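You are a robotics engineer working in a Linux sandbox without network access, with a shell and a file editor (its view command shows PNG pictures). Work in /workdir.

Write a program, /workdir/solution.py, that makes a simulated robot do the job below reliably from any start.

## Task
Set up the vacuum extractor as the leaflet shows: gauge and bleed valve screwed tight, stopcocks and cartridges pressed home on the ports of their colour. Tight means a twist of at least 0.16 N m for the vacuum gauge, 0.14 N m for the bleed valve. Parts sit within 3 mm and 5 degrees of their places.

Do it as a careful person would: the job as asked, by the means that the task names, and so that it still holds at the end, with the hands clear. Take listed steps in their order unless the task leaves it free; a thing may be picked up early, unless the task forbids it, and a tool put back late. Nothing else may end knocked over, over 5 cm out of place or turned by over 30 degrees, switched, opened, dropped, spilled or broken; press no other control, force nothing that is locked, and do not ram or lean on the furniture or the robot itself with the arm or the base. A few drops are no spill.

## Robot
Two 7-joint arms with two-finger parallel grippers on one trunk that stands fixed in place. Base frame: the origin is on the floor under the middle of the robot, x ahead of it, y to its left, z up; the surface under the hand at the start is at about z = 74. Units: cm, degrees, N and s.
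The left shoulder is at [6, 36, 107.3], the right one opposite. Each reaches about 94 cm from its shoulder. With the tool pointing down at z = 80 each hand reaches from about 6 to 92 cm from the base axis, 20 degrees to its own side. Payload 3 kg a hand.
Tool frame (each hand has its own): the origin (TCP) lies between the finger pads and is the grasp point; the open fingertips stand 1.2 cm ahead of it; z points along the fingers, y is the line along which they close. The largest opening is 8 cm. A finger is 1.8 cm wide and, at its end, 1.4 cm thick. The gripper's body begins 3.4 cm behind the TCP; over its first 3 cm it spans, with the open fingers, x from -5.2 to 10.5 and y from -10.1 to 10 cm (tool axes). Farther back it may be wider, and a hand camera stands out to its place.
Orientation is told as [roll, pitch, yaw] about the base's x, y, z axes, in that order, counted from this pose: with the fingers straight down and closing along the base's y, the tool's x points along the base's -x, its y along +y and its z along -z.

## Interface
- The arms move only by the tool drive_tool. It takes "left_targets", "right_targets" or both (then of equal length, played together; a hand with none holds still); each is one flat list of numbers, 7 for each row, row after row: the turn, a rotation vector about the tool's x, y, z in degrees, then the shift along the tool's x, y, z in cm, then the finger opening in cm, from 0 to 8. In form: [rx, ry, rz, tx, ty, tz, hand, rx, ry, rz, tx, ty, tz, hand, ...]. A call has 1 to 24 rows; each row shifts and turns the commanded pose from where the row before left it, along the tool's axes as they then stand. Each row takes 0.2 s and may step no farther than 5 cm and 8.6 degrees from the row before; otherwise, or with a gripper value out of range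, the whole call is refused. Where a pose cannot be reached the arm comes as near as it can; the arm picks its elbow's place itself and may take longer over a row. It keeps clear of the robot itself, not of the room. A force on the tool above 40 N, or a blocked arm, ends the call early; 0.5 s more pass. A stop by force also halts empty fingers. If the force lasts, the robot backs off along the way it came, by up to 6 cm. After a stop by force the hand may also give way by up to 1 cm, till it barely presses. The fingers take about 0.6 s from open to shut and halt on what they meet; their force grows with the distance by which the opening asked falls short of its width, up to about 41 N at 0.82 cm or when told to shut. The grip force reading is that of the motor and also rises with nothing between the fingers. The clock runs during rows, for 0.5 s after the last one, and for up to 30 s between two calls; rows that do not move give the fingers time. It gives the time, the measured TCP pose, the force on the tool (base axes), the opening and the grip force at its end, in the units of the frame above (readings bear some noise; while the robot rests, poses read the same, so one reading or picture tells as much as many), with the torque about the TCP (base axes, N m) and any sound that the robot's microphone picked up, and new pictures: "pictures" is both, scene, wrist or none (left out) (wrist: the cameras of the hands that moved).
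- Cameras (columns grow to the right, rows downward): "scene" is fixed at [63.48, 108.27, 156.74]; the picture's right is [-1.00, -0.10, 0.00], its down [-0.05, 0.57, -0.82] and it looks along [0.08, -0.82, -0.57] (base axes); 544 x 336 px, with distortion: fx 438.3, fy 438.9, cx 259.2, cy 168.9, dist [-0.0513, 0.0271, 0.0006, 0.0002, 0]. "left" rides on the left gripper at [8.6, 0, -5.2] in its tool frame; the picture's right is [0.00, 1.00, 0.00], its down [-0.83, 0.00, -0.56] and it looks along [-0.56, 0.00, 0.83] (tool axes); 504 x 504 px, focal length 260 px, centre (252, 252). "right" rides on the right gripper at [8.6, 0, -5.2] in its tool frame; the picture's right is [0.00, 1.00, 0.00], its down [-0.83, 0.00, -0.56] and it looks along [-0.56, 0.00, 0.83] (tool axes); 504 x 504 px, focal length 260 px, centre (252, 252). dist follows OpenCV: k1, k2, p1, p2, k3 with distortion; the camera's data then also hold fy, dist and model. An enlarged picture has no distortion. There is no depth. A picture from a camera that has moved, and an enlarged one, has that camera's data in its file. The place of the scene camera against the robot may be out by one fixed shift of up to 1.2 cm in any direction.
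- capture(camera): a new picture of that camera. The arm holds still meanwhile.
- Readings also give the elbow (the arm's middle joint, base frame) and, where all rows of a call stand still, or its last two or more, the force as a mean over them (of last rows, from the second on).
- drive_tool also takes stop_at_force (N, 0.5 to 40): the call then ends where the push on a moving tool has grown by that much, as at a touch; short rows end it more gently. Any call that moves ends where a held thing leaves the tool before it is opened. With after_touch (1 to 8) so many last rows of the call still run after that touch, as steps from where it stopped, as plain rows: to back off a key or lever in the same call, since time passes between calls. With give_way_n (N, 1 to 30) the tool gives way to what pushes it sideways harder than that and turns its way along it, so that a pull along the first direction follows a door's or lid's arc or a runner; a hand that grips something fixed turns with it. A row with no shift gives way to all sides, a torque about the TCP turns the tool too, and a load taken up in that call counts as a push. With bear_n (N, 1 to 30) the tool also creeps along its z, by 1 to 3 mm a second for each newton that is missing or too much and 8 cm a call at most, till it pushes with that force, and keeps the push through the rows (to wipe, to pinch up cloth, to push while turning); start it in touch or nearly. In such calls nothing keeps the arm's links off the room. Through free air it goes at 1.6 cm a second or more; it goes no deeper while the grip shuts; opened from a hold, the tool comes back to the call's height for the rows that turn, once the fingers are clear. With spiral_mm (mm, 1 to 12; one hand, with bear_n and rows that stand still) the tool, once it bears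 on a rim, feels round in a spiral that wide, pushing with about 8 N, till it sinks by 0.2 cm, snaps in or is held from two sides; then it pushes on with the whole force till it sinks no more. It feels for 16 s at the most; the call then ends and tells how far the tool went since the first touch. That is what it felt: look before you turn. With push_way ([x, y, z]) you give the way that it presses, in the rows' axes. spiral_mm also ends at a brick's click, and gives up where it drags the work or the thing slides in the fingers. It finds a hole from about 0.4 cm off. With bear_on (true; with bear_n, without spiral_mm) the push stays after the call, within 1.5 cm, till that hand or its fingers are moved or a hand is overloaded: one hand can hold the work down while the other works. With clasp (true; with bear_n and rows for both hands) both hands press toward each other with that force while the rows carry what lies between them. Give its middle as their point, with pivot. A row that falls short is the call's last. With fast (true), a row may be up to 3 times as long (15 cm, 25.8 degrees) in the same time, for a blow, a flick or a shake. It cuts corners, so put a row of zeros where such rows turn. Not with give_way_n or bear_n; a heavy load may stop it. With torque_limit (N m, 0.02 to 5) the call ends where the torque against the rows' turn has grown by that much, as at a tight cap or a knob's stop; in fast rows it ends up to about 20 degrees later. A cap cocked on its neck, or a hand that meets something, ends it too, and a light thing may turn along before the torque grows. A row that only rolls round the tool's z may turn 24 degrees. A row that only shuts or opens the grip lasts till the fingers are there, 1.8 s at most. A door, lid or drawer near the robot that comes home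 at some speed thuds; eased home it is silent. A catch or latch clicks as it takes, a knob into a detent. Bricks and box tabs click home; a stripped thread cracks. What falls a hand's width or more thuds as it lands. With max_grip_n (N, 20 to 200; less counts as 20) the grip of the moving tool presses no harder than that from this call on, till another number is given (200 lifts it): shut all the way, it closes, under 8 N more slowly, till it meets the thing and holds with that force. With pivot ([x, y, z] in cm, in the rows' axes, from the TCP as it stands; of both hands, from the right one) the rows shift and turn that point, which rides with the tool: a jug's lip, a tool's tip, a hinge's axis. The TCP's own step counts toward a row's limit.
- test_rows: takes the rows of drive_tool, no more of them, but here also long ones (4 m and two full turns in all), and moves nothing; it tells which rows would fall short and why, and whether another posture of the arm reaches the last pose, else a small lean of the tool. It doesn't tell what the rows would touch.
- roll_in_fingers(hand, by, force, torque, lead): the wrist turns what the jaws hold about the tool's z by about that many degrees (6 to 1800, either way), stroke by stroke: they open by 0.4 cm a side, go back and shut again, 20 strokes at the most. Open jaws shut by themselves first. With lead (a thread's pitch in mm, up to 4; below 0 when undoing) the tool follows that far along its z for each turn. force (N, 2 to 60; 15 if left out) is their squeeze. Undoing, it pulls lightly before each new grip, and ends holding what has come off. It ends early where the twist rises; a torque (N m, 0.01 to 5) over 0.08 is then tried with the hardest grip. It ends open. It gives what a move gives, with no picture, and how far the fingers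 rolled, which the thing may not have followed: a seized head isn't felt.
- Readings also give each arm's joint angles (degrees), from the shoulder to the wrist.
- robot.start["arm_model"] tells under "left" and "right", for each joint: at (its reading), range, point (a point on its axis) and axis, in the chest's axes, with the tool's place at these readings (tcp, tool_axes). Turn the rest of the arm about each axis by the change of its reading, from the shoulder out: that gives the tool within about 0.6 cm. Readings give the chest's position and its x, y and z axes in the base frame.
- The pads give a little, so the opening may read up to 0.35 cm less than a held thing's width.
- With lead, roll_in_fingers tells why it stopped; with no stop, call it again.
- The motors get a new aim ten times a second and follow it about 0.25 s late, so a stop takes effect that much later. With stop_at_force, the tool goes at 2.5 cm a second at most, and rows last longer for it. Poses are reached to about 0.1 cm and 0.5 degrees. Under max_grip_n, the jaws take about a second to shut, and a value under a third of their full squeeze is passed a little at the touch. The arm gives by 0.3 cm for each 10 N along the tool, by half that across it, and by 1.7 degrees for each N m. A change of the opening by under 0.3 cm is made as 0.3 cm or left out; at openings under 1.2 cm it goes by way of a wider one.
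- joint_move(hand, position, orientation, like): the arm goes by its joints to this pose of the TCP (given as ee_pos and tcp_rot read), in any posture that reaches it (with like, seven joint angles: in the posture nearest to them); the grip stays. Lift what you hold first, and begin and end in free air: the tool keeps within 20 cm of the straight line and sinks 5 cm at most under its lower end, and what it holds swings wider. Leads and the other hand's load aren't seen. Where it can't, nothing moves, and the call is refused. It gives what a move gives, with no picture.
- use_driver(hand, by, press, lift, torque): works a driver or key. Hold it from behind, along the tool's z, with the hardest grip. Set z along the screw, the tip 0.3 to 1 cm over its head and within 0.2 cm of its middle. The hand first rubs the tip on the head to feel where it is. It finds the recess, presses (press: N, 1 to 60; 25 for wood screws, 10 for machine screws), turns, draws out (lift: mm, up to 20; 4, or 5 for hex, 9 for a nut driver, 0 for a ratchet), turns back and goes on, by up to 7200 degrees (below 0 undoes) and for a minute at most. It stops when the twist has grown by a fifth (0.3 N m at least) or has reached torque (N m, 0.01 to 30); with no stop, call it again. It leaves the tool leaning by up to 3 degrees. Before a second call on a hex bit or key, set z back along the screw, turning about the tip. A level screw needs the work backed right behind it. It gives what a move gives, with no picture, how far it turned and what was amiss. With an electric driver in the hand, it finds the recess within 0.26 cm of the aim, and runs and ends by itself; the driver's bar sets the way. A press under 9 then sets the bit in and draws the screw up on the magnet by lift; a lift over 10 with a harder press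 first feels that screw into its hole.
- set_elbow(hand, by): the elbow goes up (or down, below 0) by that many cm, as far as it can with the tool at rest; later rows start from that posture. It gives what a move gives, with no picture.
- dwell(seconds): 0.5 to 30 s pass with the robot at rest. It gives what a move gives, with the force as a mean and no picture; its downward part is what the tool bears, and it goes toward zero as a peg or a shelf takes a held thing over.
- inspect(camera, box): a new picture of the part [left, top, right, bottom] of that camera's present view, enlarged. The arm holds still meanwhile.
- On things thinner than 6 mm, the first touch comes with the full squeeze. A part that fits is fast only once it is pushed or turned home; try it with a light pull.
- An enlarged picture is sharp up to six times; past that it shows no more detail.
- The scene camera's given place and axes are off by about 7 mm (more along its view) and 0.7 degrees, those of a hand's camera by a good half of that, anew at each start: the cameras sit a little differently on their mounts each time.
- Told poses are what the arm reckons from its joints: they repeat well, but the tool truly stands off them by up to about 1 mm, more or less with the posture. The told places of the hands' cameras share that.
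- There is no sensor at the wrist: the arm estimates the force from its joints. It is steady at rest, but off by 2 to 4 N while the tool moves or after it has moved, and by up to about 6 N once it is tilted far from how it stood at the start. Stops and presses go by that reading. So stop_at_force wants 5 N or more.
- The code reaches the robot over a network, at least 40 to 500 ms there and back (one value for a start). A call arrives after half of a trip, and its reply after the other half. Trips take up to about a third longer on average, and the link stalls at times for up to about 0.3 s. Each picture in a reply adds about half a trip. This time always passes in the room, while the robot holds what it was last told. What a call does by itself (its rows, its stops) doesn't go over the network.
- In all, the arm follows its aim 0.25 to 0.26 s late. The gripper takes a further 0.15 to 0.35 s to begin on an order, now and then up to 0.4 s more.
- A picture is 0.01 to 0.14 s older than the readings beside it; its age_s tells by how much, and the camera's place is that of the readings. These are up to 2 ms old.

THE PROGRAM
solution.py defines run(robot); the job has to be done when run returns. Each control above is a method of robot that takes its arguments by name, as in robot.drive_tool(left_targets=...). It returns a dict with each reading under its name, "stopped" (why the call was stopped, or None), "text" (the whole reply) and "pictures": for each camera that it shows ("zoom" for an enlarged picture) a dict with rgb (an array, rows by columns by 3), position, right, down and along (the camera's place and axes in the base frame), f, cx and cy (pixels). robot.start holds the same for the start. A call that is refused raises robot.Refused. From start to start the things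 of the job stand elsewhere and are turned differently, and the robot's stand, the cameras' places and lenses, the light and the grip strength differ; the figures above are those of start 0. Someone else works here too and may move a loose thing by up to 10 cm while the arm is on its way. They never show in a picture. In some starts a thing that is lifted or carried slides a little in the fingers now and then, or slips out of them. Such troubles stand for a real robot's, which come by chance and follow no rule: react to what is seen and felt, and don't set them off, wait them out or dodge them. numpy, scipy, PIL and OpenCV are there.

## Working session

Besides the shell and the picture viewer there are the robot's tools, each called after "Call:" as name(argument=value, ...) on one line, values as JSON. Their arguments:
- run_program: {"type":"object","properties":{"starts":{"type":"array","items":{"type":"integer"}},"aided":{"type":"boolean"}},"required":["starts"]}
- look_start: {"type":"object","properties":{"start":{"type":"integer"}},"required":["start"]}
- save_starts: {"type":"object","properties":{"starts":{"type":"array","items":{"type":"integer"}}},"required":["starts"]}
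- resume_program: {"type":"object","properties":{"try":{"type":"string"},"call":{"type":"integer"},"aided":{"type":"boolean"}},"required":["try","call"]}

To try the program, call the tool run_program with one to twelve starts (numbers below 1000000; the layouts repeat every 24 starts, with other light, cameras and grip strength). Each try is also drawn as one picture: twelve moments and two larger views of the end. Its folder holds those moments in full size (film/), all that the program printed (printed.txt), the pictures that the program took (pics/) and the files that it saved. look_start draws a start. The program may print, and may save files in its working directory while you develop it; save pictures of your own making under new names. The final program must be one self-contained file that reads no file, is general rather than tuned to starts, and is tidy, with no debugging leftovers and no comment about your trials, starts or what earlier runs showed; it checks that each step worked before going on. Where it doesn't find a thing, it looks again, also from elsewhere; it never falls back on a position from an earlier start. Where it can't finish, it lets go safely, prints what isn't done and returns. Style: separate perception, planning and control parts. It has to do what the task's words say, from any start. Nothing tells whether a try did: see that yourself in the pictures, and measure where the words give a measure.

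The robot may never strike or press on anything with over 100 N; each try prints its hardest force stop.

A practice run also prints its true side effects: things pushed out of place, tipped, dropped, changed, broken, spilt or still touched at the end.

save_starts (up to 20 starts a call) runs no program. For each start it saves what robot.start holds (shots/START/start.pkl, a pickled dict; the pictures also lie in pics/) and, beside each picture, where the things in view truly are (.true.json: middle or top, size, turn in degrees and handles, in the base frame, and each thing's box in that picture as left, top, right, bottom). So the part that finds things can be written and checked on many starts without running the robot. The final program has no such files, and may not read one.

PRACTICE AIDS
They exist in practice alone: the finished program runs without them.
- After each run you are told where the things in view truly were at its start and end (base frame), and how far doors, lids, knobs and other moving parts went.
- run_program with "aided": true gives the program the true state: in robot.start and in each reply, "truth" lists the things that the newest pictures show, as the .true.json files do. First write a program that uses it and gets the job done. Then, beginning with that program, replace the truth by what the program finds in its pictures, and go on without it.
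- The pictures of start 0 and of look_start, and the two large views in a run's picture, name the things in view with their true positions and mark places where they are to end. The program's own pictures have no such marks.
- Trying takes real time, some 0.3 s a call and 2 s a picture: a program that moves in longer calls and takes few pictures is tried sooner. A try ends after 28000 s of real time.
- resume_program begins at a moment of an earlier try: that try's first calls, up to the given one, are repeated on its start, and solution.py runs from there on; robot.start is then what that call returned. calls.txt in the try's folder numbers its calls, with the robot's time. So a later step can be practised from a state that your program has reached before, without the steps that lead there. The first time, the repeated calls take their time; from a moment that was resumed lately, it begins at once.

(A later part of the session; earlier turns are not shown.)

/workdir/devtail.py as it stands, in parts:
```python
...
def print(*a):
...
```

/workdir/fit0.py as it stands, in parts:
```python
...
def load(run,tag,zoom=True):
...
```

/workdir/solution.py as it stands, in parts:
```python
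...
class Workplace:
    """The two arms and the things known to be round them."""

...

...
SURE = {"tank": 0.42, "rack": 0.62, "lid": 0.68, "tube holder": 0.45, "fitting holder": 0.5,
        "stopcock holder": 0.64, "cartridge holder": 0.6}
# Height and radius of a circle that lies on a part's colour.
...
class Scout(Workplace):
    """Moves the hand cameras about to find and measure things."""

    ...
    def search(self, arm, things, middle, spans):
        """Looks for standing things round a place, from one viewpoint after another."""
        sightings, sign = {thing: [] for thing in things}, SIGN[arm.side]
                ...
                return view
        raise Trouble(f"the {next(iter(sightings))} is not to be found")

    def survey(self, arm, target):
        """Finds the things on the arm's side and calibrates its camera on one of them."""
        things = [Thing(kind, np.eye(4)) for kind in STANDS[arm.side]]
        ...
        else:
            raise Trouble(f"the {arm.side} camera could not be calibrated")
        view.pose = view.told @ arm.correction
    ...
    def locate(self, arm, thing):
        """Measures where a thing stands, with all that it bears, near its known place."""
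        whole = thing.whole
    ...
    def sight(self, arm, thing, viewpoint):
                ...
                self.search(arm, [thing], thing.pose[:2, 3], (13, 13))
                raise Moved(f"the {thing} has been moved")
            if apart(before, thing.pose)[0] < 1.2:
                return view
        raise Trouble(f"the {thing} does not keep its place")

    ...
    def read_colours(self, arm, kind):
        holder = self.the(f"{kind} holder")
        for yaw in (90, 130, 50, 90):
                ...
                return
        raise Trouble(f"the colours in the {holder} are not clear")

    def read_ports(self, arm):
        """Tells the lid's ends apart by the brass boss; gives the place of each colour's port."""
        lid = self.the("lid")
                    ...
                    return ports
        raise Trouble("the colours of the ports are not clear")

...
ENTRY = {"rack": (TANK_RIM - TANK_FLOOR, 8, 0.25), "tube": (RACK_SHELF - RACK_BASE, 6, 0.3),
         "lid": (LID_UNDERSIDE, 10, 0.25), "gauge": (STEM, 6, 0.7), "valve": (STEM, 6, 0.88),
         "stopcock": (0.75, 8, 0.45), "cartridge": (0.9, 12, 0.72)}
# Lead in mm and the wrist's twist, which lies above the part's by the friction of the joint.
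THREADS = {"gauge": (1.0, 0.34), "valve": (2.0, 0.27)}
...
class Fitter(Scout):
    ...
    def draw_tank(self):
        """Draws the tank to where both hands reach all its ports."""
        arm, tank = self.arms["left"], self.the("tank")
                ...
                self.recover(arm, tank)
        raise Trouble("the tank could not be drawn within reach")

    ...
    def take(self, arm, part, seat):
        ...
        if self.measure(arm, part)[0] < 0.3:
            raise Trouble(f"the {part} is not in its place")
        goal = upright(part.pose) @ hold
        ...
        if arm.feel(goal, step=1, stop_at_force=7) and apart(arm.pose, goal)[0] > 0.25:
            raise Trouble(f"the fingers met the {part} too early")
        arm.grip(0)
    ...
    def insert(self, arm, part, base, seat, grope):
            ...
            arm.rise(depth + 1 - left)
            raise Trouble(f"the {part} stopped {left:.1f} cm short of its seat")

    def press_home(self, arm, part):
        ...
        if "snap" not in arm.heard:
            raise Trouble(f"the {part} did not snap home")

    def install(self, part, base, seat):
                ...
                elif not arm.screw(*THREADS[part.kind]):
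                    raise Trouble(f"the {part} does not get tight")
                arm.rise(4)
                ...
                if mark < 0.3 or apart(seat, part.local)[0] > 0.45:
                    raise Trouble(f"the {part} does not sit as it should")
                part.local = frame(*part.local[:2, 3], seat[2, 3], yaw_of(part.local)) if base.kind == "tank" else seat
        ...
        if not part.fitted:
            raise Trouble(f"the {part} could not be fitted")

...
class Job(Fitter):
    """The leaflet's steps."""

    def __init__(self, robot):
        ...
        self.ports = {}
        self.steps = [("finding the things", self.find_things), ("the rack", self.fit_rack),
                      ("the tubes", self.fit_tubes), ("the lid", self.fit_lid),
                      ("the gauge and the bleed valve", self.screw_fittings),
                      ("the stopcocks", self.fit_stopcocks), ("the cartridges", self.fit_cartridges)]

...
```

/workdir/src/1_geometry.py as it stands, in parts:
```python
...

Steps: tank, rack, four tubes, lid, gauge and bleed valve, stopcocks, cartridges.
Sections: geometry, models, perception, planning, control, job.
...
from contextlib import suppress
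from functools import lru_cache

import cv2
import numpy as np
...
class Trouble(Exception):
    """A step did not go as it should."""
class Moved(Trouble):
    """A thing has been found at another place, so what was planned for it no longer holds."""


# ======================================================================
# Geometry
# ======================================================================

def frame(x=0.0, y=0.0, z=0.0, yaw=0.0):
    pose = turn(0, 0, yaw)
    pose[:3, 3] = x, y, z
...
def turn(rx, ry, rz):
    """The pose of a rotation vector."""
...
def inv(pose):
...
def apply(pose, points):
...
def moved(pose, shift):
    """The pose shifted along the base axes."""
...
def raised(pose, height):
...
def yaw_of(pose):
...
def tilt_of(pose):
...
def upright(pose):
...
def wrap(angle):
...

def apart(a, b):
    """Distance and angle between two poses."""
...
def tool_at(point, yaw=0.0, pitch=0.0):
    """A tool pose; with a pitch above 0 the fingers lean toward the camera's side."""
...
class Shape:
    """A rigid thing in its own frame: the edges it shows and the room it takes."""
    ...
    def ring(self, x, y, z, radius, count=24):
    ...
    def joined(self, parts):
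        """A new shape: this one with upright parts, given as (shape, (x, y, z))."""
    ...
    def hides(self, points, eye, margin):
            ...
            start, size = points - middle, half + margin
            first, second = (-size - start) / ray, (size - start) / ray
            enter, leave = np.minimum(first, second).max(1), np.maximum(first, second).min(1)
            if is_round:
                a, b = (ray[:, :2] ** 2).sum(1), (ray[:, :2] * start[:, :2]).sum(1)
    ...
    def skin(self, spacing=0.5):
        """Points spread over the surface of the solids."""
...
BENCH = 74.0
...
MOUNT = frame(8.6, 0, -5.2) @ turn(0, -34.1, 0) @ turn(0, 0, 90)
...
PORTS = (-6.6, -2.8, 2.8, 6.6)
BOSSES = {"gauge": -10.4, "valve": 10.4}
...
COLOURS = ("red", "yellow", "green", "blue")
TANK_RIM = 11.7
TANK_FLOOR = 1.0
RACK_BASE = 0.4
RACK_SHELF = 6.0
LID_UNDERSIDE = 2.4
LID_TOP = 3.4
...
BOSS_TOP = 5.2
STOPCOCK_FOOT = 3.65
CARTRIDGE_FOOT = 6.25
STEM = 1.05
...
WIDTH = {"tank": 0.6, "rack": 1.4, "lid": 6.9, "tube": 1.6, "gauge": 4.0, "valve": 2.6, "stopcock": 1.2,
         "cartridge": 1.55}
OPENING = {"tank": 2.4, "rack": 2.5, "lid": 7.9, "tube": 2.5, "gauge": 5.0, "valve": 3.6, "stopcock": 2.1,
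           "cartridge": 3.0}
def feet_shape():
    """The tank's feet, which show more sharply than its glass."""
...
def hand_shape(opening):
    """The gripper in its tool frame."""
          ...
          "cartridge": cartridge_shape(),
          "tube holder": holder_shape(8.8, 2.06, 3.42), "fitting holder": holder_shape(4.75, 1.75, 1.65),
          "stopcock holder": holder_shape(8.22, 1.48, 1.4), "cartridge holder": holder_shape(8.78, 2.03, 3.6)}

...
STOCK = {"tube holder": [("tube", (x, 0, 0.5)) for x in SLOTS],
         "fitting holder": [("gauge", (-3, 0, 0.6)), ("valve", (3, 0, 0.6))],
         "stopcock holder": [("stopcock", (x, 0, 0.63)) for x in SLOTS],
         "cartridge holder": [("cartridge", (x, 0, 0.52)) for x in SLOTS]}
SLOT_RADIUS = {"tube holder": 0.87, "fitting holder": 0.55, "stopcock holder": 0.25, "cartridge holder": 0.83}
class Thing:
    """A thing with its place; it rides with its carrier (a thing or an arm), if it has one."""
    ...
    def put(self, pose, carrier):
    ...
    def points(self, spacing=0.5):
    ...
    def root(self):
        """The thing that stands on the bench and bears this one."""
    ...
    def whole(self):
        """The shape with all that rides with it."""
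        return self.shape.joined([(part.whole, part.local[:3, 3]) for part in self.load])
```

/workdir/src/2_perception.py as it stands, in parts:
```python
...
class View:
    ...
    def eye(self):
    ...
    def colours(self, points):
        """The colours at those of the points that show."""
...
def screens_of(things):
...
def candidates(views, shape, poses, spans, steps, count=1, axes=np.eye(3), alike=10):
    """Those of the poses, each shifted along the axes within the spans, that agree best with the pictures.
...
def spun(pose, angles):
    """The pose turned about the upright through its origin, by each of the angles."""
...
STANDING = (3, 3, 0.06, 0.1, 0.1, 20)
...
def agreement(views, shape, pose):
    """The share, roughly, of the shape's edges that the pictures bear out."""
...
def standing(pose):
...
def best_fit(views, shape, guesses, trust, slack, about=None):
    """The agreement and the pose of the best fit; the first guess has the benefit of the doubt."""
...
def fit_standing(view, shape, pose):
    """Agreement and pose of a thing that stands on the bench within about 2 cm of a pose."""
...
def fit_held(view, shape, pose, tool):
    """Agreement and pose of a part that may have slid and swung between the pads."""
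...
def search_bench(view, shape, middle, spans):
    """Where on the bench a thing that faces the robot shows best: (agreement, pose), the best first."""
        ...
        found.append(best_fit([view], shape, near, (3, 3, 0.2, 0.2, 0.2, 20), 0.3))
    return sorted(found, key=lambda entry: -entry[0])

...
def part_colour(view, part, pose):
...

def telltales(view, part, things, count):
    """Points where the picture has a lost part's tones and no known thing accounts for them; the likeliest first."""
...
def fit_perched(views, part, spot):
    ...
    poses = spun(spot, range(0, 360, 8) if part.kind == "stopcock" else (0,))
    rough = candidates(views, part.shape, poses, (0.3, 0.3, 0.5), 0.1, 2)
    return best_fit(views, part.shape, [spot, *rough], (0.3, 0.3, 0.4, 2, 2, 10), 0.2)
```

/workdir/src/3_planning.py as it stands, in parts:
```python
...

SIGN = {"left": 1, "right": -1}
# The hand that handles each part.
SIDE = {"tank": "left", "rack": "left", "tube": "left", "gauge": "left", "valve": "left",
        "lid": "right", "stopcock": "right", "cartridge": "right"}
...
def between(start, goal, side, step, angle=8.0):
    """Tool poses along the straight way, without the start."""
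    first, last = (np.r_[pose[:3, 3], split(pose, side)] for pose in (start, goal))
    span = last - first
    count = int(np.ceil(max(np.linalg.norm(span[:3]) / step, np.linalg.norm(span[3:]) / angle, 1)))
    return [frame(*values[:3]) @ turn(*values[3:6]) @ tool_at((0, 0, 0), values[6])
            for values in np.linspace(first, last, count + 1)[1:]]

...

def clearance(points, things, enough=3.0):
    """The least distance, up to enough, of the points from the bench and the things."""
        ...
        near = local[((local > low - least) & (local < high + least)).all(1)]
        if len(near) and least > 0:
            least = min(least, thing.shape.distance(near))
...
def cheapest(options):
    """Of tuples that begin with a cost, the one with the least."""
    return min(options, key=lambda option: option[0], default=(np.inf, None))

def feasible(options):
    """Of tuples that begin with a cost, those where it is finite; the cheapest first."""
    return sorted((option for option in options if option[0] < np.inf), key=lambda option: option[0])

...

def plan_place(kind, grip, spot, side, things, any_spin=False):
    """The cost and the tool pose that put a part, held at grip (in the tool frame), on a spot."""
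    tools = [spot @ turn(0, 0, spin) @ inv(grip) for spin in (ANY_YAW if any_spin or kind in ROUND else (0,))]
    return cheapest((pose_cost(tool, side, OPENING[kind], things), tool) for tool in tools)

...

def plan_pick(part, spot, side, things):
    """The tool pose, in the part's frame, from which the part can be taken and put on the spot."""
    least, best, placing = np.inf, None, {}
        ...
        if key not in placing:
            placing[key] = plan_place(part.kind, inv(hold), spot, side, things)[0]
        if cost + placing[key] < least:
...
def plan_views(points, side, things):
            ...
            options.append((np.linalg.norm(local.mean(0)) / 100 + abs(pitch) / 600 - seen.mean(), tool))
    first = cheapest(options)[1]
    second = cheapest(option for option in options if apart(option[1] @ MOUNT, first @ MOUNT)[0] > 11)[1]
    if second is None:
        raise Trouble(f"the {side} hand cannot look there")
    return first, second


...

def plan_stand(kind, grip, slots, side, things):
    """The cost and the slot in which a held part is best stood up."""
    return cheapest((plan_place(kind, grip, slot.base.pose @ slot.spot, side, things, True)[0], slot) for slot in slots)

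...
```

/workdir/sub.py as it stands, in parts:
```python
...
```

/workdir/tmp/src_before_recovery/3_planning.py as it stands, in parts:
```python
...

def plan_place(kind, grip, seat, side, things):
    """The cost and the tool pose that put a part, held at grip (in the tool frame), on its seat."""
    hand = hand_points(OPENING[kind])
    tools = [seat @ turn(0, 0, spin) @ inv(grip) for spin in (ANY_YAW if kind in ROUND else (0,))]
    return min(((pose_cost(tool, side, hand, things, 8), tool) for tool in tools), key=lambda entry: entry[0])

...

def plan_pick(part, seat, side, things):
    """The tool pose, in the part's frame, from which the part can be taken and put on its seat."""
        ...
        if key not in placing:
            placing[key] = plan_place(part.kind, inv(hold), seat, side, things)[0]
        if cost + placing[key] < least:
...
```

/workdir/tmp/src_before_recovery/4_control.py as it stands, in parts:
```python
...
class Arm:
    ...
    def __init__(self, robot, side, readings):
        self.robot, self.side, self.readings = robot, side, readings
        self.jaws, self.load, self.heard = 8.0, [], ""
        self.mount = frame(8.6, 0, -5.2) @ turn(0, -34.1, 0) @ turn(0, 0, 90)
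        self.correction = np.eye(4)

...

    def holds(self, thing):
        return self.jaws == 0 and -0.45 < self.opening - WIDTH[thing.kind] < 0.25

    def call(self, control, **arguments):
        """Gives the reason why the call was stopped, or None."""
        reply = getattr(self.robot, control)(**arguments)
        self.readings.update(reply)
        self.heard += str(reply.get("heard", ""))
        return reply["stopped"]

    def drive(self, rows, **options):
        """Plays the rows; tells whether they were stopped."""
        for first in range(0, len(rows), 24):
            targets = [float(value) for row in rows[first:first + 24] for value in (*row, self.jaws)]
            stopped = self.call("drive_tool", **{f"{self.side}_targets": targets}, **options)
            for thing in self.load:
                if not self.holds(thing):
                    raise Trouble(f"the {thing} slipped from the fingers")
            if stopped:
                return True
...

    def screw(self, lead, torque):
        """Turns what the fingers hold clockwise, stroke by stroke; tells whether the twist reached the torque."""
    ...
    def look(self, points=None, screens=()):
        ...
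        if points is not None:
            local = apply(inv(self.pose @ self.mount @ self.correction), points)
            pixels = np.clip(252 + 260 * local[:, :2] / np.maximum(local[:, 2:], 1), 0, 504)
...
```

```bash
cd /workdir && cat > _e.py <<'EOF'
from sub import sub, between
sub('src/4_control.py',
'''        self.jaws, self.load, self.heard = 8.0, [], ""
        self.mount = frame(8.6, 0, -5.2) @ turn(0, -34.1, 0) @ turn(0, 0, 90)
''', '''        # The opening asked for, the opening at the last grasp, what is held, and the sounds so far.
        self.jaws, self.width, self.load, self.heard = 8.0, 0.0, [], ""
''',
'''    def holds(self, thing):
        return self.jaws == 0 and -0.45 < self.opening - WIDTH[thing.kind] < 0.25

''', '',
'''        reply = getattr(self.robot, control)(**arguments)
''', '''        try:
            reply = getattr(self.robot, control)(**arguments)
        except self.robot.Refused as refusal:
            raise Trouble(f"the {self.side} arm refused: {refusal}") from refusal
''',
'''            for thing in self.load:
                if not self.holds(thing):
                    raise Trouble(f"the {thing} slipped from the fingers")
''', '''            if self.load and self.opening < self.width - 0.3:
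                raise Trouble(f"the {self.load[0]} slipped in the fingers")
''',
'''    def screw(self''', '''    def grasp(self, thing, narrowest, widest):
        self.grip(0)
        if not narrowest < self.opening < widest:
            raise Trouble(f"the fingers did not close on the {thing} as they should")
        self.width = self.opening
        thing.put(thing.pose, self)

    def still_holds(self):
        """Shuts the fingers anew on the load; tells whether it is still between them."""
        if not self.load:
            return False
        self.width = 0.0
        self.grip(0)
        self.width = self.opening
        return self.width > 0.3

    def screw(self''',
'self.pose @ self.mount @', 'self.pose @ MOUNT @')
EOF
python _e.py
cat > src/5_job.py <<'EOF'


# ======================================================================
# The job
# ======================================================================

class Workplace:
    """The two arms and the things known to be round them."""

    def __init__(self, robot):
        readings = dict(robot.start)
        self.arms = {side: Arm(robot, side, readings) for side in SIGN}
        self.things = []

    def every(self, kind):
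        return [thing for thing in self.things if thing.kind == kind]

    def the(self, kind):
        return self.every(kind)[0]

    def others(self, *things):
        left_out = [part for thing in things for part in thing.family]
        return [thing for thing in self.things if thing not in left_out and not thing.lost]

    def travel(self, arm, goal):
        for other in self.arms.values():
            if other is not arm:
                self.park(other)
        self.follow_route(arm, within_reach(goal, arm.side))

    def park(self, arm):
        rest = tool_at((52, 42 * SIGN[arm.side], 110), -30 * SIGN[arm.side])
        if apart(arm.pose, rest)[0] > 2:
            self.follow_route(arm, rest)

    def follow_route(self, arm, goal):
        body = np.vstack([hand_shape(max(arm.jaws, arm.opening)).skin(1.2)]
                         + [apply(part.local, part.shape.skin(1.0)) for part in arm.load])
        far = np.linalg.norm((goal - arm.pose)[:2, 3]) > 5
        floor = BENCH + (TANK_RIM + 1.5 if far else 0)
        arm.move(*route(arm.pose, goal, arm.side, body, self.others(*arm.load), floor))


STANDS = {"left": ("tank", "rack", "tube holder", "fitting holder"),
          "right": ("lid", "stopcock holder", "cartridge holder")}
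# The agreement from which one picture is enough to tell where a thing stands.
SURE = {"tank": 0.42, "rack": 0.62, "lid": 0.68, "tube holder": 0.45, "fitting holder": 0.5,
        "stopcock holder": 0.55, "cartridge holder": 0.55}


class Scout(Workplace):
    """Moves the hand cameras about to find and measure things."""

    def view(self, arm, thing, points=None):
        return arm.look(points, screens_of(self.others(thing)))

    def search(self, arm, things, middle, spans):
        """Looks for standing things round a place, from one viewpoint after another."""
        sightings, sign = {thing: [] for thing in things}, SIGN[arm.side]
        known = self.others(*things, *arm.load)
        x, y = np.clip(middle[0] - 2, 55, 71), sign * np.clip(sign * middle[1], 6, 45)
        for dx, dy, yaw in ((0, 0, 0), (-4, 7, -50), (-7, -3, 35), (-8, 4, -120)):
            self.travel(arm, tool_at((x + dx, y + sign * dy, 109), sign * yaw, 15))
            view = arm.look(None, screens_of(arm.load))
            for thing, earlier in list(sightings.items()):
                mark, pose = search_bench(view, thing.whole, middle, spans, known)
                if mark > SURE[thing.kind] or any(mark > 0.3 and apart(pose, seen)[0] < 1.5 for seen in earlier):
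                    thing.pose = standing(facing_like(pose, thing.pose))
                    del sightings[thing]
                earlier.append(pose)
            if not sightings:
                return view
        raise Trouble(f"the {next(iter(sightings))} is not to be found")

    def survey(self, arm, target):
        """Finds the things on the arm's side and calibrates its camera on one of them."""
        things = [Thing(kind, frame(yaw=-90)) for kind in STANDS[arm.side]]
        for thing in things:
            for kind, place in STOCK.get(thing.kind, ()):
                Thing(kind, thing.pose @ frame(*place), thing)
        view = self.search(arm, things, (73, 19 * SIGN[arm.side]), (22, 28))
        self.things += [part for thing in things for part in thing.family]
        target = self.the(target)
        for _ in range(3):
            if self.calibrate(arm, target):
                break
            self.search(arm, [target], target.pose[:2, 3], (13, 13))
        else:
            raise Trouble(f"the {arm.side} camera could not be calibrated")
        view.pose = view.told @ arm.correction
        for thing in things:
            if thing is not target:
                thing.pose = fit_standing(view, thing.whole, thing.pose)[1]

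    def calibrate(self, arm, thing):
        groups, poses = [], []
        for height, yaws in ((24, (0, -90, -180)), (16, (-180, -90))):
            groups.append([])
            for yaw in yaws:
                self.travel(arm, tool_at(thing.pose[:3, 3] + (0, 0, height), yaw * SIGN[arm.side]))
                view = arm.look()
                rough = candidates([view], thing.shape, spun(thing.pose, range(-4, 5)), (2.4, 2.4), 0.2)[0]
                groups[-1].append(view)
                poses.append(fit([view], thing.shape, rough, (3, 3, 1, 1, 1, 20), 0.4))
                if agreement([view], thing.shape, poses[-1]) < 0.5:
                    return False
        correction, pose = calibrate(groups, thing.shape, poses)
        if min(agreement([view], thing.shape, pose) for group in groups for view in group) < 0.5:
            return False
        arm.correction, thing.pose = correction, pose
        return True

    def locate(self, arm, thing):
        """Measures where a thing stands, with all that it bears, near its known place."""
        whole = thing.whole
        view = self.view(arm, thing, apply(thing.pose, whole.corners * (1.1, 1.3, 1)))
        mark, thing.pose = fit_standing(view, whole, thing.pose)
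        if thing.kind == "tank" and not thing.load:
            thing.pose = fit([view], feet_shape(), thing.pose, STANDING)
        return mark, view

    def sight(self, arm, thing, viewpoint):
        """Measures a standing thing from a viewpoint, given in its frame; looks farther if it seems to have gone."""
        needed = SURE[thing.kind]
        for _ in range(4):
            self.travel(arm, upright(thing.pose) @ viewpoint)
            before = thing.pose
            mark, view = self.locate(arm, thing)
            if mark < needed:
                thing.pose, needed = before, 0.25
                self.search(arm, [thing], before[:2, 3], (13, 13))
                if apart(before, thing.pose)[0] > 1.5:
                    raise Moved(f"the {thing} has been moved")
            elif apart(before, thing.pose)[0] < 1.2:
                return view
        raise Trouble(f"the {thing} does not keep its place")

    def measure(self, arm, part):
        """Measures from close by where a part rests."""
        view = self.view(arm, part, apply(part.pose, part.shape.corners))
        mark, part.pose = best_fit([view], part.shape, [part.pose], (0.3, 0.3, 0.03, 0.3, 0.3, 2), 0.15)
        return mark, view

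    def measure_held(self, arm, part, turns=(np.eye(4),)):
        """Measures how a part lies in the fingers; it may have made one of the turns there."""
        view = self.view(arm, part, apply(part.pose, part.shape.corners + (0, 0, -0.5)))
        mark, pose = max((fit_held(view, part.shape, part.pose @ one, arm.pose) for one in turns), key=first)
        if mark > 0.3:
            part.pose = pose
        return mark, view

    def measure_seat(self, arm, seat):
        """Measures from close by where a seat's base lies round its mouth."""
        base, shape, trust = seat.base, seat.base.whole, (0.3, 0.3, 0.02, 0.05, 0.05, 0.2)
        if base.kind in SLOT_RADIUS:
            shape.ring(*seat.spot[:2, 3], base.shape.height, SLOT_RADIUS[base.kind], 48)
            trust = (0.15, 0.15, 0.15, 0.05, 0.05, 0.2)
        mouth = upright(raised(seat.pose, seat.depth))
        view = self.view(arm, base, apply(mouth, Shape().ring(0, 0, 0, 2.5).points))
        mark, base.pose = best_fit([view], shape, [base.pose], trust, 0.15, mouth)
        return mark, view

    def measure_seated(self, arm, part):
        view = self.view(arm, part, apply(part.pose, part.shape.corners))
        rough = candidates([view], part.shape, [part.pose], (0.6, 0.6), 0.06)
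        mark, part.pose = best_fit([view], part.shape, [part.pose, *rough], (0.3, 0.3, 0.15, 2, 2, 5), 0.2)
        return mark, view

    def read_colours(self, arm, kind):
        holder = self.the(f"{kind} holder")
        for yaw in (90, 130, 50, 90):
            with suppress(Moved):
                view = self.sight(arm, holder, tool_at((0, -2, 20), yaw, 15))
                for part in holder.load:
                    part.colour = part_colour(view, part, part.pose)
            if {part.colour for part in self.every(kind)} == set(COLOURS):
                return
        raise Trouble(f"the colours in the {holder} are not clear")

    def read_ports(self, arm):
        """Tells the lid's ends apart by the brass boss; gives the place of each colour's port."""
        lid = self.the("lid")
        for yaw in (0, 40, -40, 0):
            with suppress(Moved):
                view = self.sight(arm, lid, tool_at((0, 0, 19), yaw + np.copysign(90, -yaw_of(lid.pose))))
                brass, black = (view.colours(apply(lid.pose, Shape().ring(x, 0, BOSS_TOP, 0.86).points)).sum()
                                for x in BOSSES.values())
                if black > brass:
                    lid.pose = lid.pose @ turn(0, 0, 180)
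                ports = {ring_colour(view, lid.pose, x, LID_TOP, 0.95): x for x in PORTS}
                if set(ports) == set(COLOURS):
                    return ports
        raise Trouble("the colours of the ports are not clear")


class Finder(Scout):
    """Looks for parts that have got lost."""

    def find(self, part, seat):
        arm = self.arms[SIDE[part.kind]]
        seats = [seat] if apart(part.pose, seat.pose)[0] < seat.depth + 12 else []
        if not any(self.find_perched(arm, part, places) for places in (seats, free_slots(part)) if places):
            if part.fast or not (self.find_long if part.kind in LONG else self.find_fallen)(part):
                raise Trouble(f"the {part} is not to be found")
        part.lost = False

    def two_views(self, part, points):
        """Pictures of the points from two sides, by the part's own hand if that gets near enough."""
        side = SIDE[part.kind]
        if SIGN[side] * points[:, 1].mean() < -10:
            side = OTHER[side]
        views = []
        for tool in plan_views(points, side, self.others(part)):
            self.travel(self.arms[side], tool)
            views.append(self.view(self.arms[side], part, points))
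        return views

    def find_perched(self, arm, part, seats):
        """Tells whether the part stands in one of the seats, which have one base."""
        base = seats[0].base
        for _ in range(2):
            with suppress(Trouble):
                self.sight(arm, base.root, tool_at((0, -2, base.root.whole.height + 14), 90, 15))
                break
        for seat in seats:
            views = self.two_views(part, apply(seat.pose, part.shape.corners))
            mark, pose = fit_perched(views, part, seat.pose)
            sits = apart(pose, seat.pose)[0] < seat.play + 0.15 and tilt_of(pose) < 5
            if mark > 0.42 and sits and has_own_colour(views, part, pose):
                part.put(pose, base)
                return True
        return False

    def overviews(self, part):
        """Pictures of the bench from above, first round the place where the part was lost."""
        own = SIDE[part.kind]
        for side in (own, OTHER[own]):
            sign = SIGN[side]
            y = np.clip(sign * part.pose[1, 3], 8, 40)
            for x, y, yaw in ((70, y, 0), (67, y, -90), (68, 12, -170), (62, 45, -60)):
                self.travel(self.arms[side], tool_at((x, sign * y, 109), sign * yaw, 15))
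                yield self.view(self.arms[side], part)

    def find_fallen(self, part):
        """Tells whether a small part has been found lying about."""
        things, tried = self.others(part), []
        for overview in self.overviews(part):
            for point in telltales(overview, part, things, 3):
                if all(np.linalg.norm(point - other) > 1.5 for other in tried):
                    tried.append(point)
                    views = self.two_views(part, point + Shape().ring(0, 0, 0, part.shape.height).points)
                    if self.settle_on(part, views, fit_fallen(views, part, point, overview.eye)):
                        return True
        return False

    def find_long(self, part):
        """Tells whether the rack or the lid has been found, upright or askew."""
        for overview in self.overviews(part):
            pose = search_bench(overview, part.shape, part.pose[:2, 3], (18, 18), [])[1]
            pose = facing_like(pose, part.pose)
            views = self.two_views(part, apply(pose, part.shape.corners))
            if self.settle_on(part, views, fit_askew(views, part.shape, pose)):
                return True
        return False

    def settle_on(self, part, views, fits):
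        """Takes the best of the fits, given as (agreement, pose), that can be the part; tells whether there is one."""
        solid = [thing for thing in self.others(part) if thing is not part.home]
        for mark, pose in sorted(fits, key=first, reverse=True):
            room = clearance(apply(pose, part.shape.skin()), solid)
            if mark > 0.44 and room > -0.45 and has_own_colour(views, part, pose):
                part.pose = pose
                return True
        return False


# Lead in mm and the wrist's twist, which lies above the part's by the friction of the joint.
THREADS = {"gauge": (1.0, 0.34), "valve": (2.0, 0.27)}
PUSH_FITS = ("stopcock", "cartridge")


class Handler(Finder):
    """Takes parts up and puts them down."""

    def take(self, arm, part, seat):
        """Grasps a part that stands ready, so that it can go to the seat."""
        hold, stand = plan_pick(part, seat.pose, arm.side, self.others(part)), part.root
        arm.jaws = OPENING[part.kind]
        if tilt_of(stand.pose) < 2 and stand.pose[2, 3] < BENCH + 0.5:
            over = inv(stand.pose) @ part.pose @ hold
            self.sight(arm, stand, raised(over, max(8, 15 - over[2, 3])))
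        else:
            self.travel(arm, raised(part.pose @ hold, 8))
        self.seize(arm, part, hold, WIDTH[part.kind] - 0.45, WIDTH[part.kind] + 0.25)

    def seize(self, arm, part, hold, narrowest, widest):
        """From above a part: measures it once more, then grasps it at the hold, a tool pose in its frame."""
        arm.move(*[raised(part.pose @ hold, 3.5)] * 2)
        if self.measure(arm, part)[0] < 0.3:
            raise Trouble(f"the {part} is not in its place")
        goal = part.pose @ hold
        part.bad_holds.append(hold)
        arm.move(raised(goal, 2.2))
        if arm.feel(goal, step=1, stop_at_force=7) and apart(arm.pose, goal)[0] > 0.25:
            raise Trouble(f"the fingers met the {part} too early")
        arm.grasp(part, narrowest, widest)
        part.bad_holds.pop()

    def bring(self, arm, part, seat):
        """Carries the held part to the mouth of a seat; gives the seat, turned as the part is to meet it."""
        base, stand = seat.base, seat.base.root
        tool = plan_place(part.kind, part.local, seat, arm.side, self.others(part))[1]
        if tool is None:
            raise Trouble(f"the {part} cannot be put there as it is held")
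        seat = seat._replace(spot=inv(base.pose) @ tool @ part.local)
        over = raised(tool, seat.depth + 2)
        if base.kind not in STOCK:
            self.sight(arm, stand, inv(stand.pose) @ (look_past(over, arm.side) if part.kind in LONG else over))
        if base.kind in STOCK or part.kind in LONG:
            self.travel(arm, raised(seat.pose @ inv(part.local), seat.depth + 2))
        if self.measure_held(arm, part)[0] < 0.3:
            raise Trouble(f"it is not clear how the {part} lies in the fingers")
        if part.kind in LONG:
            way = [pose @ inv(part.local) for pose in corner_first(raised(seat.pose, seat.depth), arm.side)]
            arm.move(way[0])
            arm.feel(*(tool for tool in way for _ in range(2)), step=0.3, stop_at_force=22)
        else:
            self.measure_seat(arm, seat)
            arm.move(raised(seat.pose @ inv(part.local), seat.depth + 0.5))
        return seat

    def insert(self, arm, part, seat, grope=False):
        """Lowers the held part into the seat with a light push."""
        goal = seat.pose @ inv(part.local)
        arm.heard = ""
        arm.feel(raised(goal, -seat.push / 20), step=0.5, stop_at_force=seat.push)
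        if grope and (arm.pose - goal)[2, 3] > seat.play:
            arm.drive([np.zeros(6)] * 2, bear_n=8, spiral_mm=3, push_way=(-arm.pose[2, :3]).tolist())
            arm.feel(raised(arm.pose, (goal - arm.pose)[2, 3] - seat.push / 20), step=0.5, stop_at_force=seat.push)
        left = (arm.pose - goal)[2, 3]
        if left > seat.play and "snap" not in arm.heard:
            arm.rise(max(1, seat.depth + 1 - left))
            raise Trouble(f"the {part} stopped {left:.1f} cm short of its seat")

    def deliver(self, arm, part, seat):
        """Gets the held part into a seat; gives the seat as the part has met it, or None if it does not go in."""
        for attempt in range(4):
            try:
                met = self.bring(arm, part, seat)
                self.insert(arm, part, met, attempt > 0 and part.kind not in LONG)
                return met
            except Trouble as trouble:
                if not arm.still_holds():
                    raise
                print(trouble)
        return None

    def fasten(self, arm, part, seat):
        """Screws or presses the inserted part home, if it is of that kind, and lets go of it."""
        if part.kind in PUSH_FITS:
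            for force in (20, 30):
                if "snap" not in arm.heard:
                    arm.feel(raised(arm.pose, -2.4), step=0.15, stop_at_force=force)
            if "snap" not in arm.heard:
                raise Trouble(f"the {part} did not snap home")
        part.put(seat.pose, seat.base)
        if part.kind not in THREADS:
            arm.grip(OPENING[part.kind])
        elif not arm.screw(*THREADS[part.kind]):
            raise Trouble(f"the {part} does not get tight")
        part.fast = part.kind in (*THREADS, *PUSH_FITS)
        arm.rise(4)

    def pick_up(self, part):
        """Takes up a small part that lies about."""
        side, tool, opening = plan_rescue(part, free_slots(part), self.others(part))
        arm = self.arms[side]
        arm.jaws = opening
        self.travel(arm, raised(tool, 6))
        self.seize(arm, part, inv(part.pose) @ tool, 0.3, opening)
        arm.rise(4, 1.0)
        self.measure_held(arm, part, settling_turns(part))

    def set_down(self, arm, part):
        """Stands the held part in a free slot of its holder, or else lays it on the bench."""
        slot = plan_stand(part.kind, part.local, free_slots(part), arm.side, self.others(part))[1]
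        if slot is None or self.deliver(arm, part, slot) is None:
            tool = plan_lay(part.kind, part.local, arm.side, self.others(part))
            self.travel(arm, raised(tool, 3))
            arm.feel(raised(tool, -0.2), step=0.5, stop_at_force=6)
        self.abandon(arm, part)

    def abandon(self, arm, part):
        """Opens the fingers and lifts them off a part, whose place is then in doubt."""
        part.put(part.pose, None)
        part.lost = True
        if arm.jaws == 0:
            arm.grip(max(OPENING[part.kind], arm.opening + 0.9))
        arm.feel(*[raised(arm.pose, 4)] * 2, step=1.5)


TRIES = 10


class Fitter(Handler):
    """Carries out single steps, and mends what goes wrong in them."""

    def draw_tank(self):
        """Draws the tank to where both hands reach all its ports."""
        arm, tank = self.arms["left"], self.the("tank")
        for _ in range(TRIES):
            place = plan_tank(tank, self.others(tank))
            if apart(place, tank.pose)[0] < 1.5:
                return
            try:
                self.carry_tank(arm, tank, place)
            except Moved as trouble:
                print(trouble)
            except Trouble as trouble:
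                print(trouble)
                self.abandon(arm, tank)
                tank.pose, tank.lost = standing(tank.pose), False
                self.search(arm, [tank], tank.pose[:2, 3], (13, 13))
        raise Trouble("the tank could not be drawn within reach")

    def carry_tank(self, arm, tank, place):
        arm.jaws = OPENING["tank"]
        self.sight(arm, tank, raised(tank_grip(np.eye(4)), 9))
        hold = tank_grip(upright(tank.pose))
        arm.move(raised(hold, 2.5))
        arm.move(hold, step=1, stop_at_force=8)
        arm.grasp(tank, 0.3, WIDTH["tank"] + 0.25)
        goal = place @ inv(tank.local)
        arm.move(raised(arm.pose, 0.9), step=0.3)
        body = apply(tank.local, tank.shape.skin(1.0))
        arm.move(*route(raised(hold, 0.9), raised(goal, 0.9), arm.side, body, self.others(tank), BENCH, 1.2), step=1.5)
        arm.move(raised(goal, 0.5))
        arm.move(raised(arm.pose, -0.9), step=0.2)
        tank.put(place, None)
        arm.grip(OPENING["tank"])
        self.sight(arm, tank, raised(tank_grip(np.eye(4)), 9))

    def install(self, part, base, spot):
        """Fits a part at a spot of its base."""
        seat = Seat(base, spot, *ENTRY[part.kind])
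        for _ in range(TRIES):
            try:
                self.make_ready(part, seat)
                self.fit(self.arms[SIDE[part.kind]], part, seat)
                return
            except Moved as trouble:
                print(trouble)
            except Trouble as trouble:
                print(trouble)
                self.regroup(part)
        raise Trouble(f"the {part} could not be fitted")

    def make_ready(self, part, seat):
        """Sees to it that the part's place is known and that it stands there, ready to be taken."""
        for _ in range(5):
            if isinstance(part.carrier, Arm):
                self.set_down(part.carrier, part)
            if part.lost:
                self.find(part, seat)
            if part.carrier is not None or part.kind in LONG:
                return
            self.pick_up(part)
        raise Trouble(f"the {part} could not be stood up")

    def fit(self, arm, part, seat):
        seated = part.carrier is seat.base
        if seated and (part.fast or part.kind not in (*THREADS, *PUSH_FITS)):
            return
        self.take(arm, part, seat)
        if seated and part.kind in THREADS:
            self.insert(arm, part, seat)
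        else:
            arm.rise(4, 1.0)
            seat = self.deliver(arm, part, seat)
            if seat is None:
                raise Trouble(f"the {part} does not go in")
        self.fasten(arm, part, seat)
        if self.measure_seated(arm, part)[0] < 0.3 or apart(seat.spot, part.local)[0] > 0.45:
            raise Trouble(f"the {part} does not sit as it should")
        part.local = frame(*part.local[:2, 3], seat.spot[2, 3], yaw_of(part.local)) if part.kind in LONG else seat.spot

    def regroup(self, part):
        """After a mishap: unless the part is still held, draws the hand off it."""
        arm = min(self.arms.values(), key=lambda arm: apart(arm.pose, part.pose)[0])
        if not arm.still_holds():
            self.abandon(arm, part)


class Job(Fitter):
    """The leaflet's steps."""

    def __init__(self, robot):
        super().__init__(robot)
        self.ports = {}
        self.steps = [("finding the things", self.find_things), ("the rack", self.fit_rack),
                      ("the tubes", self.fit_tubes), ("the lid", self.fit_lid),
                      ("the gauge and the bleed valve", self.screw_fittings),
                      ("the stopcocks", self.fit_stopcocks), ("the cartridges", self.fit_cartridges)]

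    def find_things(self):
        self.survey(self.arms["right"], "lid")
        self.ports = self.read_ports(self.arms["right"])
        self.survey(self.arms["left"], "rack")

    def fit_rack(self):
        self.draw_tank()
        self.install(self.the("rack"), self.the("tank"), frame(0, 0, TANK_FLOOR))

    def fit_tubes(self):
        for tube, x in zip(self.every("tube"), sorted(PORTS, key=abs)):
            self.install(tube, self.the("rack"), frame(x, 0, RACK_BASE))

    def fit_lid(self):
        self.draw_tank()
        self.install(self.the("lid"), self.the("tank"), frame(0, 0, TANK_RIM - LID_UNDERSIDE))

    def screw_fittings(self):
        for kind, x in BOSSES.items():
            self.install(self.the(kind), self.the("lid"), frame(x, 0, BOSS_TOP - STEM))

    def fit_by_colour(self, kind, height):
        self.read_colours(self.arms[SIDE[kind]], kind)
        for part in sorted(self.every(kind), key=lambda part: self.ports[part.colour]):
            self.install(part, self.the("lid"), frame(self.ports[part.colour], 0, height))

    def fit_stopcocks(self):
        self.fit_by_colour("stopcock", STOPCOCK_FOOT)

    def fit_cartridges(self):
        self.fit_by_colour("cartridge", CARTRIDGE_FOOT)

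    def leave(self):
        """Puts down what is still held and takes the hands away."""
        for arm in self.arms.values():
            for part in list(arm.load):
                try:
                    self.set_down(arm, part)
                except Trouble:
                    arm.feel(raised(arm.pose, BENCH - part.points()[:, 2].min()), step=1, stop_at_force=6)
                    self.abandon(arm, part)
            with suppress(Trouble):
                self.park(arm)


def run(robot):
    job = Job(robot)
    for index, (_, step) in enumerate(job.steps):
        try:
            step()
        except Trouble as trouble:
            print(f"{trouble}; not done: " + ", ".join(name for name, _ in job.steps[index:]))
            break
    job.leave()
EOF
```

```text
(no output)
```

```bash
cd /workdir && cat > _e.py <<'EOF'
from sub import sub, between
sub('src/1_geometry.py',
'from functools import lru_cache\n', 'from functools import lru_cache\nfrom operator import itemgetter\n',
'''so what was planned for it no longer holds."""
''', '''so what was planned for it no longer holds."""


class Missing(Trouble):
    """A part has been looked for everywhere in vain."""


first = itemgetter(0)
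''',
'''def apart(a, b):''', '''def facing_like(pose, other):
    """The pose, turned end for end if it then faces more like the other."""
    return pose @ turn(0, 0, 180) if abs(wrap(yaw_of(pose) - yaw_of(other))) > 90 else pose


def level_distance(a, b):
    return float(np.linalg.norm((a - b)[:2, 3]))


def apart(a, b):''',
'''        return self.shape.joined([(part.whole, part.local[:3, 3]) for part in self.load])
''', '''        return self.shape.joined([(part.whole, part.local[:3, 3]) for part in self.load])


class Seat(namedtuple("Seat", "base spot depth push play")):
    """A place for a part's foot, at a spot in the frame of a base.

    The part goes down by the depth from the seat's mouth, under the push; no more than the play may then be left.
    """

    @property
    def pose(self):
        return self.base.pose @ self.spot


# The depth, push and play of each part's seat in the extractor.
ENTRY = {"rack": (TANK_RIM - TANK_FLOOR, 8, 0.25), "tube": (RACK_SHELF - RACK_BASE, 6, 0.3),
         "lid": (LID_UNDERSIDE, 10, 0.25), "gauge": (STEM, 6, 0.7), "valve": (STEM, 6, 0.88),
         "stopcock": (0.75, 8, 0.45), "cartridge": (0.9, 12, 0.72)}


def free_slots(part):
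    """The empty seats for a part in the holder that it came in."""
    holder = part.home
    stock = STOCK[holder.kind] if holder else ()
    return [Seat(holder, frame(x, y, z), holder.shape.height - z, 6, 0.25) for kind, (x, y, z) in stock
            if kind == part.kind and all(abs(other.local[0, 3] - x) > 1 for other in holder.load)]
''',
'''            first, second = (-size - start) / ray, (size - start) / ray
            enter, leave = np.minimum(first, second).max(1), np.maximum(first, second).min(1)
''', '''            low, high = (-size - start) / ray, (size - start) / ray
            enter, leave = np.minimum(low, high).max(1), np.maximum(low, high).min(1)
''')
sub('src/2_perception.py',
'sorted(found, key=lambda entry: -entry[0])', 'sorted(found, key=first, reverse=True)',
'''def telltales(''', '''def colour_fits(views, part, pose):
    """Tells that no picture shows another colour there than the part's own, if it has one."""
    return part.colour is None or all(part_colour(view, part, pose) in (None, part.colour) for view in views)


def telltales(''',
'(0.3, 0.3, 0.5), 0.1, 2)', '(0.3, 0.3, 0.8), 0.1, 2)')
sub('src/3_planning.py',
'''SIGN = {"left": 1, "right": -1}
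''', '''SIGN = {"left": 1, "right": -1}
OTHER = {"left": "right", "right": "left"}
''',
'''    first, last = (np.r_[pose[:3, 3], split(pose, side)] for pose in (start, goal))
    span = last - first
''', '''    begin, end = (np.r_[pose[:3, 3], split(pose, side)] for pose in (start, goal))
    span = end - begin
''', 'np.linspace(first, last, count + 1)', 'np.linspace(begin, end, count + 1)',
'''def clearance(''', '''def within_reach(tool, side):
    """The tool pose, drawn level toward the shoulder if it lies too far out for the arm."""
    while np.linalg.norm(wrist_points(tool, side)[1] - SHOULDER[side]) > 71.4:
        inward = (SHOULDER[side] - tool[:3, 3]) * (1, 1, 0)
        tool = moved(tool, 0.5 * inward / np.linalg.norm(inward))
    return tool


def clearance(''',
'if len(near) and least > 0:', 'if len(near) and least > -0.5:',
'key=lambda option: option[0], default', 'key=first, default',
'key=lambda option: option[0])', 'key=first)',
'''def plan_place(kind, grip, spot, side, things, any_spin=False):
    """The cost and the tool pose that put a part, held at grip (in the tool frame), on a spot."""
    tools = [spot @ turn(0, 0, spin) @ inv(grip) for spin in (ANY_YAW if any_spin or kind in ROUND else (0,))]
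''', '''def plan_place(kind, grip, seat, side, things):
    """The cost and the tool pose that put a part, held at grip (in the tool frame), into a seat."""
    spins = ANY_YAW if kind in ROUND or seat.base.kind in STOCK else (0,)
    tools = [seat.pose @ turn(0, 0, spin) @ inv(grip) for spin in spins]
''',
'def plan_pick(part, spot, side, things):', 'def plan_pick(part, seat, side, things):',
'can be taken and put on the spot', 'can be taken and put into the seat',
'inv(hold), spot, side, things)[0]', 'inv(hold), seat, side, things)[0]',
'plan_place(kind, grip, slot.base.pose @ slot.spot, side, things, True)[0]', 'plan_place(kind, grip, slot, side, things)[0]',
'''    first = cheapest(options)[1]
    second = cheapest(option for option in options if apart(option[1] @ MOUNT, first @ MOUNT)[0] > 11)[1]
    if second is None:
        raise Trouble(f"the {side} hand cannot look there")
    return first, second
''', '''    best = cheapest(options)[1]
    second = cheapest(option for option in options if apart(option[1] @ MOUNT, best @ MOUNT)[0] > 11)[1]
    return [tool for tool in (best, second) if tool is not None]
''',
'''def plan_stand(''', '''def settled_grips(part):
    """The ways (tool frame) in which a part just picked off the bench may have settled between the pads."""
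    spins = range(-45, 46, 15) if part.kind == "stopcock" else (0,)
    return [turn(0, swing, 0) @ part.local @ turn(0, 0, spin) for swing in (0, -28, 28) for spin in spins]


def plan_stand(''')
sub('src/4_control.py',
'''        for first in range(0, len(rows), 24):
            targets = [float(value) for row in rows[first:first + 24]''', '''        for start in range(0, len(rows), 24):
            targets = [float(value) for row in rows[start:start + 24]''')
sub('src/5_job.py',
'far = np.linalg.norm((goal - arm.pose)[:2, 3]) > 5\n        floor = BENCH + (TANK_RIM + 1.5 if far else 0)',
'floor = BENCH + (TANK_RIM + 1.5 if level_distance(arm.pose, goal) > 5 else 0)',
'"stopcock holder": 0.55, "cartridge holder": 0.55}', '"stopcock holder": 0.64, "cartridge holder": 0.6}',
'''                mark, pose = search_bench(view, thing.whole, middle, spans, known)
''', '''                found = [(mark, pose) for mark, pose in search_bench(view, thing.whole, middle, spans)
                         if clearance(apply(standing(pose), thing.shape.skin(1.0)) + (0, 0, 0.5), known) > -0.4]
                mark, pose = found[0] if found else (0, thing.pose)
''',
'needed = SURE[thing.kind]', 'needed = 0.45 if thing.kind in STOCK else SURE[thing.kind]',
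'''    def measure_held(self, arm, part, turns=(np.eye(4),)):
        """Measures how a part lies in the fingers; it may have made one of the turns there."""
''', '''    def measure_held(self, arm, part, grips):
        """Measures how a part lies in the fingers, from guesses at that in the tool frame."""
''',
'part.pose @ one, arm.pose) for one in turns)', 'arm.pose @ grip, arm.pose) for grip in grips)',
'self.measure_held(arm, part)[0]', 'self.measure_held(arm, part, [part.local])[0]',
'settling_turns(part)', 'settled_grips(part)',
'''        if self.measure(arm, part)[0] < 0.3:
''', '''        mark, view = self.measure(arm, part)
        if mark < 0.3 or not colour_fits([view], part, part.pose):
''',
'plan_pick(part, seat.pose,', 'plan_pick(part, seat,',
'(look_past(over, arm.side) if part.kind in LONG else over))', 'over @ frame(-7 if part.kind in LONG else 0))',
'''            tool = plan_lay(part.kind, part.local, arm.side, self.others(part))
            self.travel(arm, raised(tool, 3))
            arm.feel(raised(tool, -0.2), step=0.5, stop_at_force=6)
        self.abandon(arm, part)
''', '''            self.travel(arm, raised(plan_lay(part.kind, part.local, arm.side, self.others(part)), 3))
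            self.lower(arm, part)
        self.abandon(arm, part)

    def lower(self, arm, part):
        """Lowers a part, if it is still held, until it touches what is below."""
        with suppress(Trouble):
            if arm.still_holds():
                arm.feel(raised(arm.pose, BENCH - 0.2 - part.points()[:, 2].min()), step=0.5, stop_at_force=6)
''',
'''                print(trouble)
                self.abandon(arm, tank)
''', '''                print(trouble)
                self.lower(arm, tank)
                self.abandon(arm, tank)
''',
'''                    arm.feel(raised(arm.pose, BENCH - part.points()[:, 2].min()), step=1, stop_at_force=6)
''', '''                    self.lower(arm, part)
''',
'''                return
            except Moved as trouble:
                print(trouble)
            except Trouble as trouble:
                print(trouble)
                self.regroup(part)
''', '''                return
            except Missing:
                raise
            except Moved as trouble:
                print(trouble)
            except Trouble as trouble:
                print(trouble)
                self.regroup(part)
''',
'and has_own_colour(views, part, pose):\n                part.pose = pose', 'and colour_fits(views, part, pose):\n                part.pose = pose')
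between('src/5_job.py', '    def find(self, part, seat):', '    def overviews(', '''    def find(self, part, seat):
        """Finds a part in its seat, in a slot near the place where it was lost, or else on the bench."""
        places = feasible((level_distance(part.pose, place.pose), place) for place in (seat, *free_slots(part)))
        if not any(self.find_perched(part, place) for distance, place in places if distance < 15):
            if part.fast or not (self.find_long if part.kind in LONG else self.find_fallen)(part):
                raise Missing(f"the {part} is not to be found")
        part.lost = False

    def two_views(self, part, points):
        """Pictures of the points from two sides, by the part's own hand unless they lie far over."""
        own = SIDE[part.kind]
        arm = self.arms[own if SIGN[own] * points[:, 1].mean() > -10 else OTHER[own]]
        views = []
        for tool in plan_views(points, arm.side, self.others(part)):
            self.travel(arm, tool)
            views.append(self.view(arm, part, points))
        return views

    def find_perched(self, part, seat):
        """Tells whether the part stands in the seat."""
        stand = seat.base.root
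        for _ in range(2):
            with suppress(Trouble):
                self.sight(self.arms[SIDE[part.kind]], stand, tool_at((0, -2, stand.whole.height + 14), 90, 15))
                break
        views = self.two_views(part, apply(seat.pose, part.shape.corners))
        mark, pose = fit_perched(views, part, seat.pose)
        sits = apart(pose, seat.pose)[0] < seat.play + 0.15 and tilt_of(pose) < 5
        if mark > 0.42 and sits and colour_fits(views, part, pose):
            part.put(pose, seat.base)
        return part.carrier is seat.base

''')
sub('src/5_job.py', '''            pose = search_bench(overview, part.shape, part.pose[:2, 3], (18, 18), [])[1]
            pose = facing_like(pose, part.pose)
''', '''            pose = facing_like(search_bench(overview, part.shape, part.pose[:2, 3], (18, 18))[0][1], part.pose)
''')
EOF
python _e.py; grep -n "first" src/*.py | grep -v '"""' | grep -v "key=first"
```

```text
src/1_geometry.py:30:first = itemgetter(0)
src/3_planning.py:170:def corner_first(mouth, side):
src/5_job.py:322:            way = [pose @ inv(part.local) for pose in corner_first(raised(seat.pose, seat.depth), arm.side)]
```

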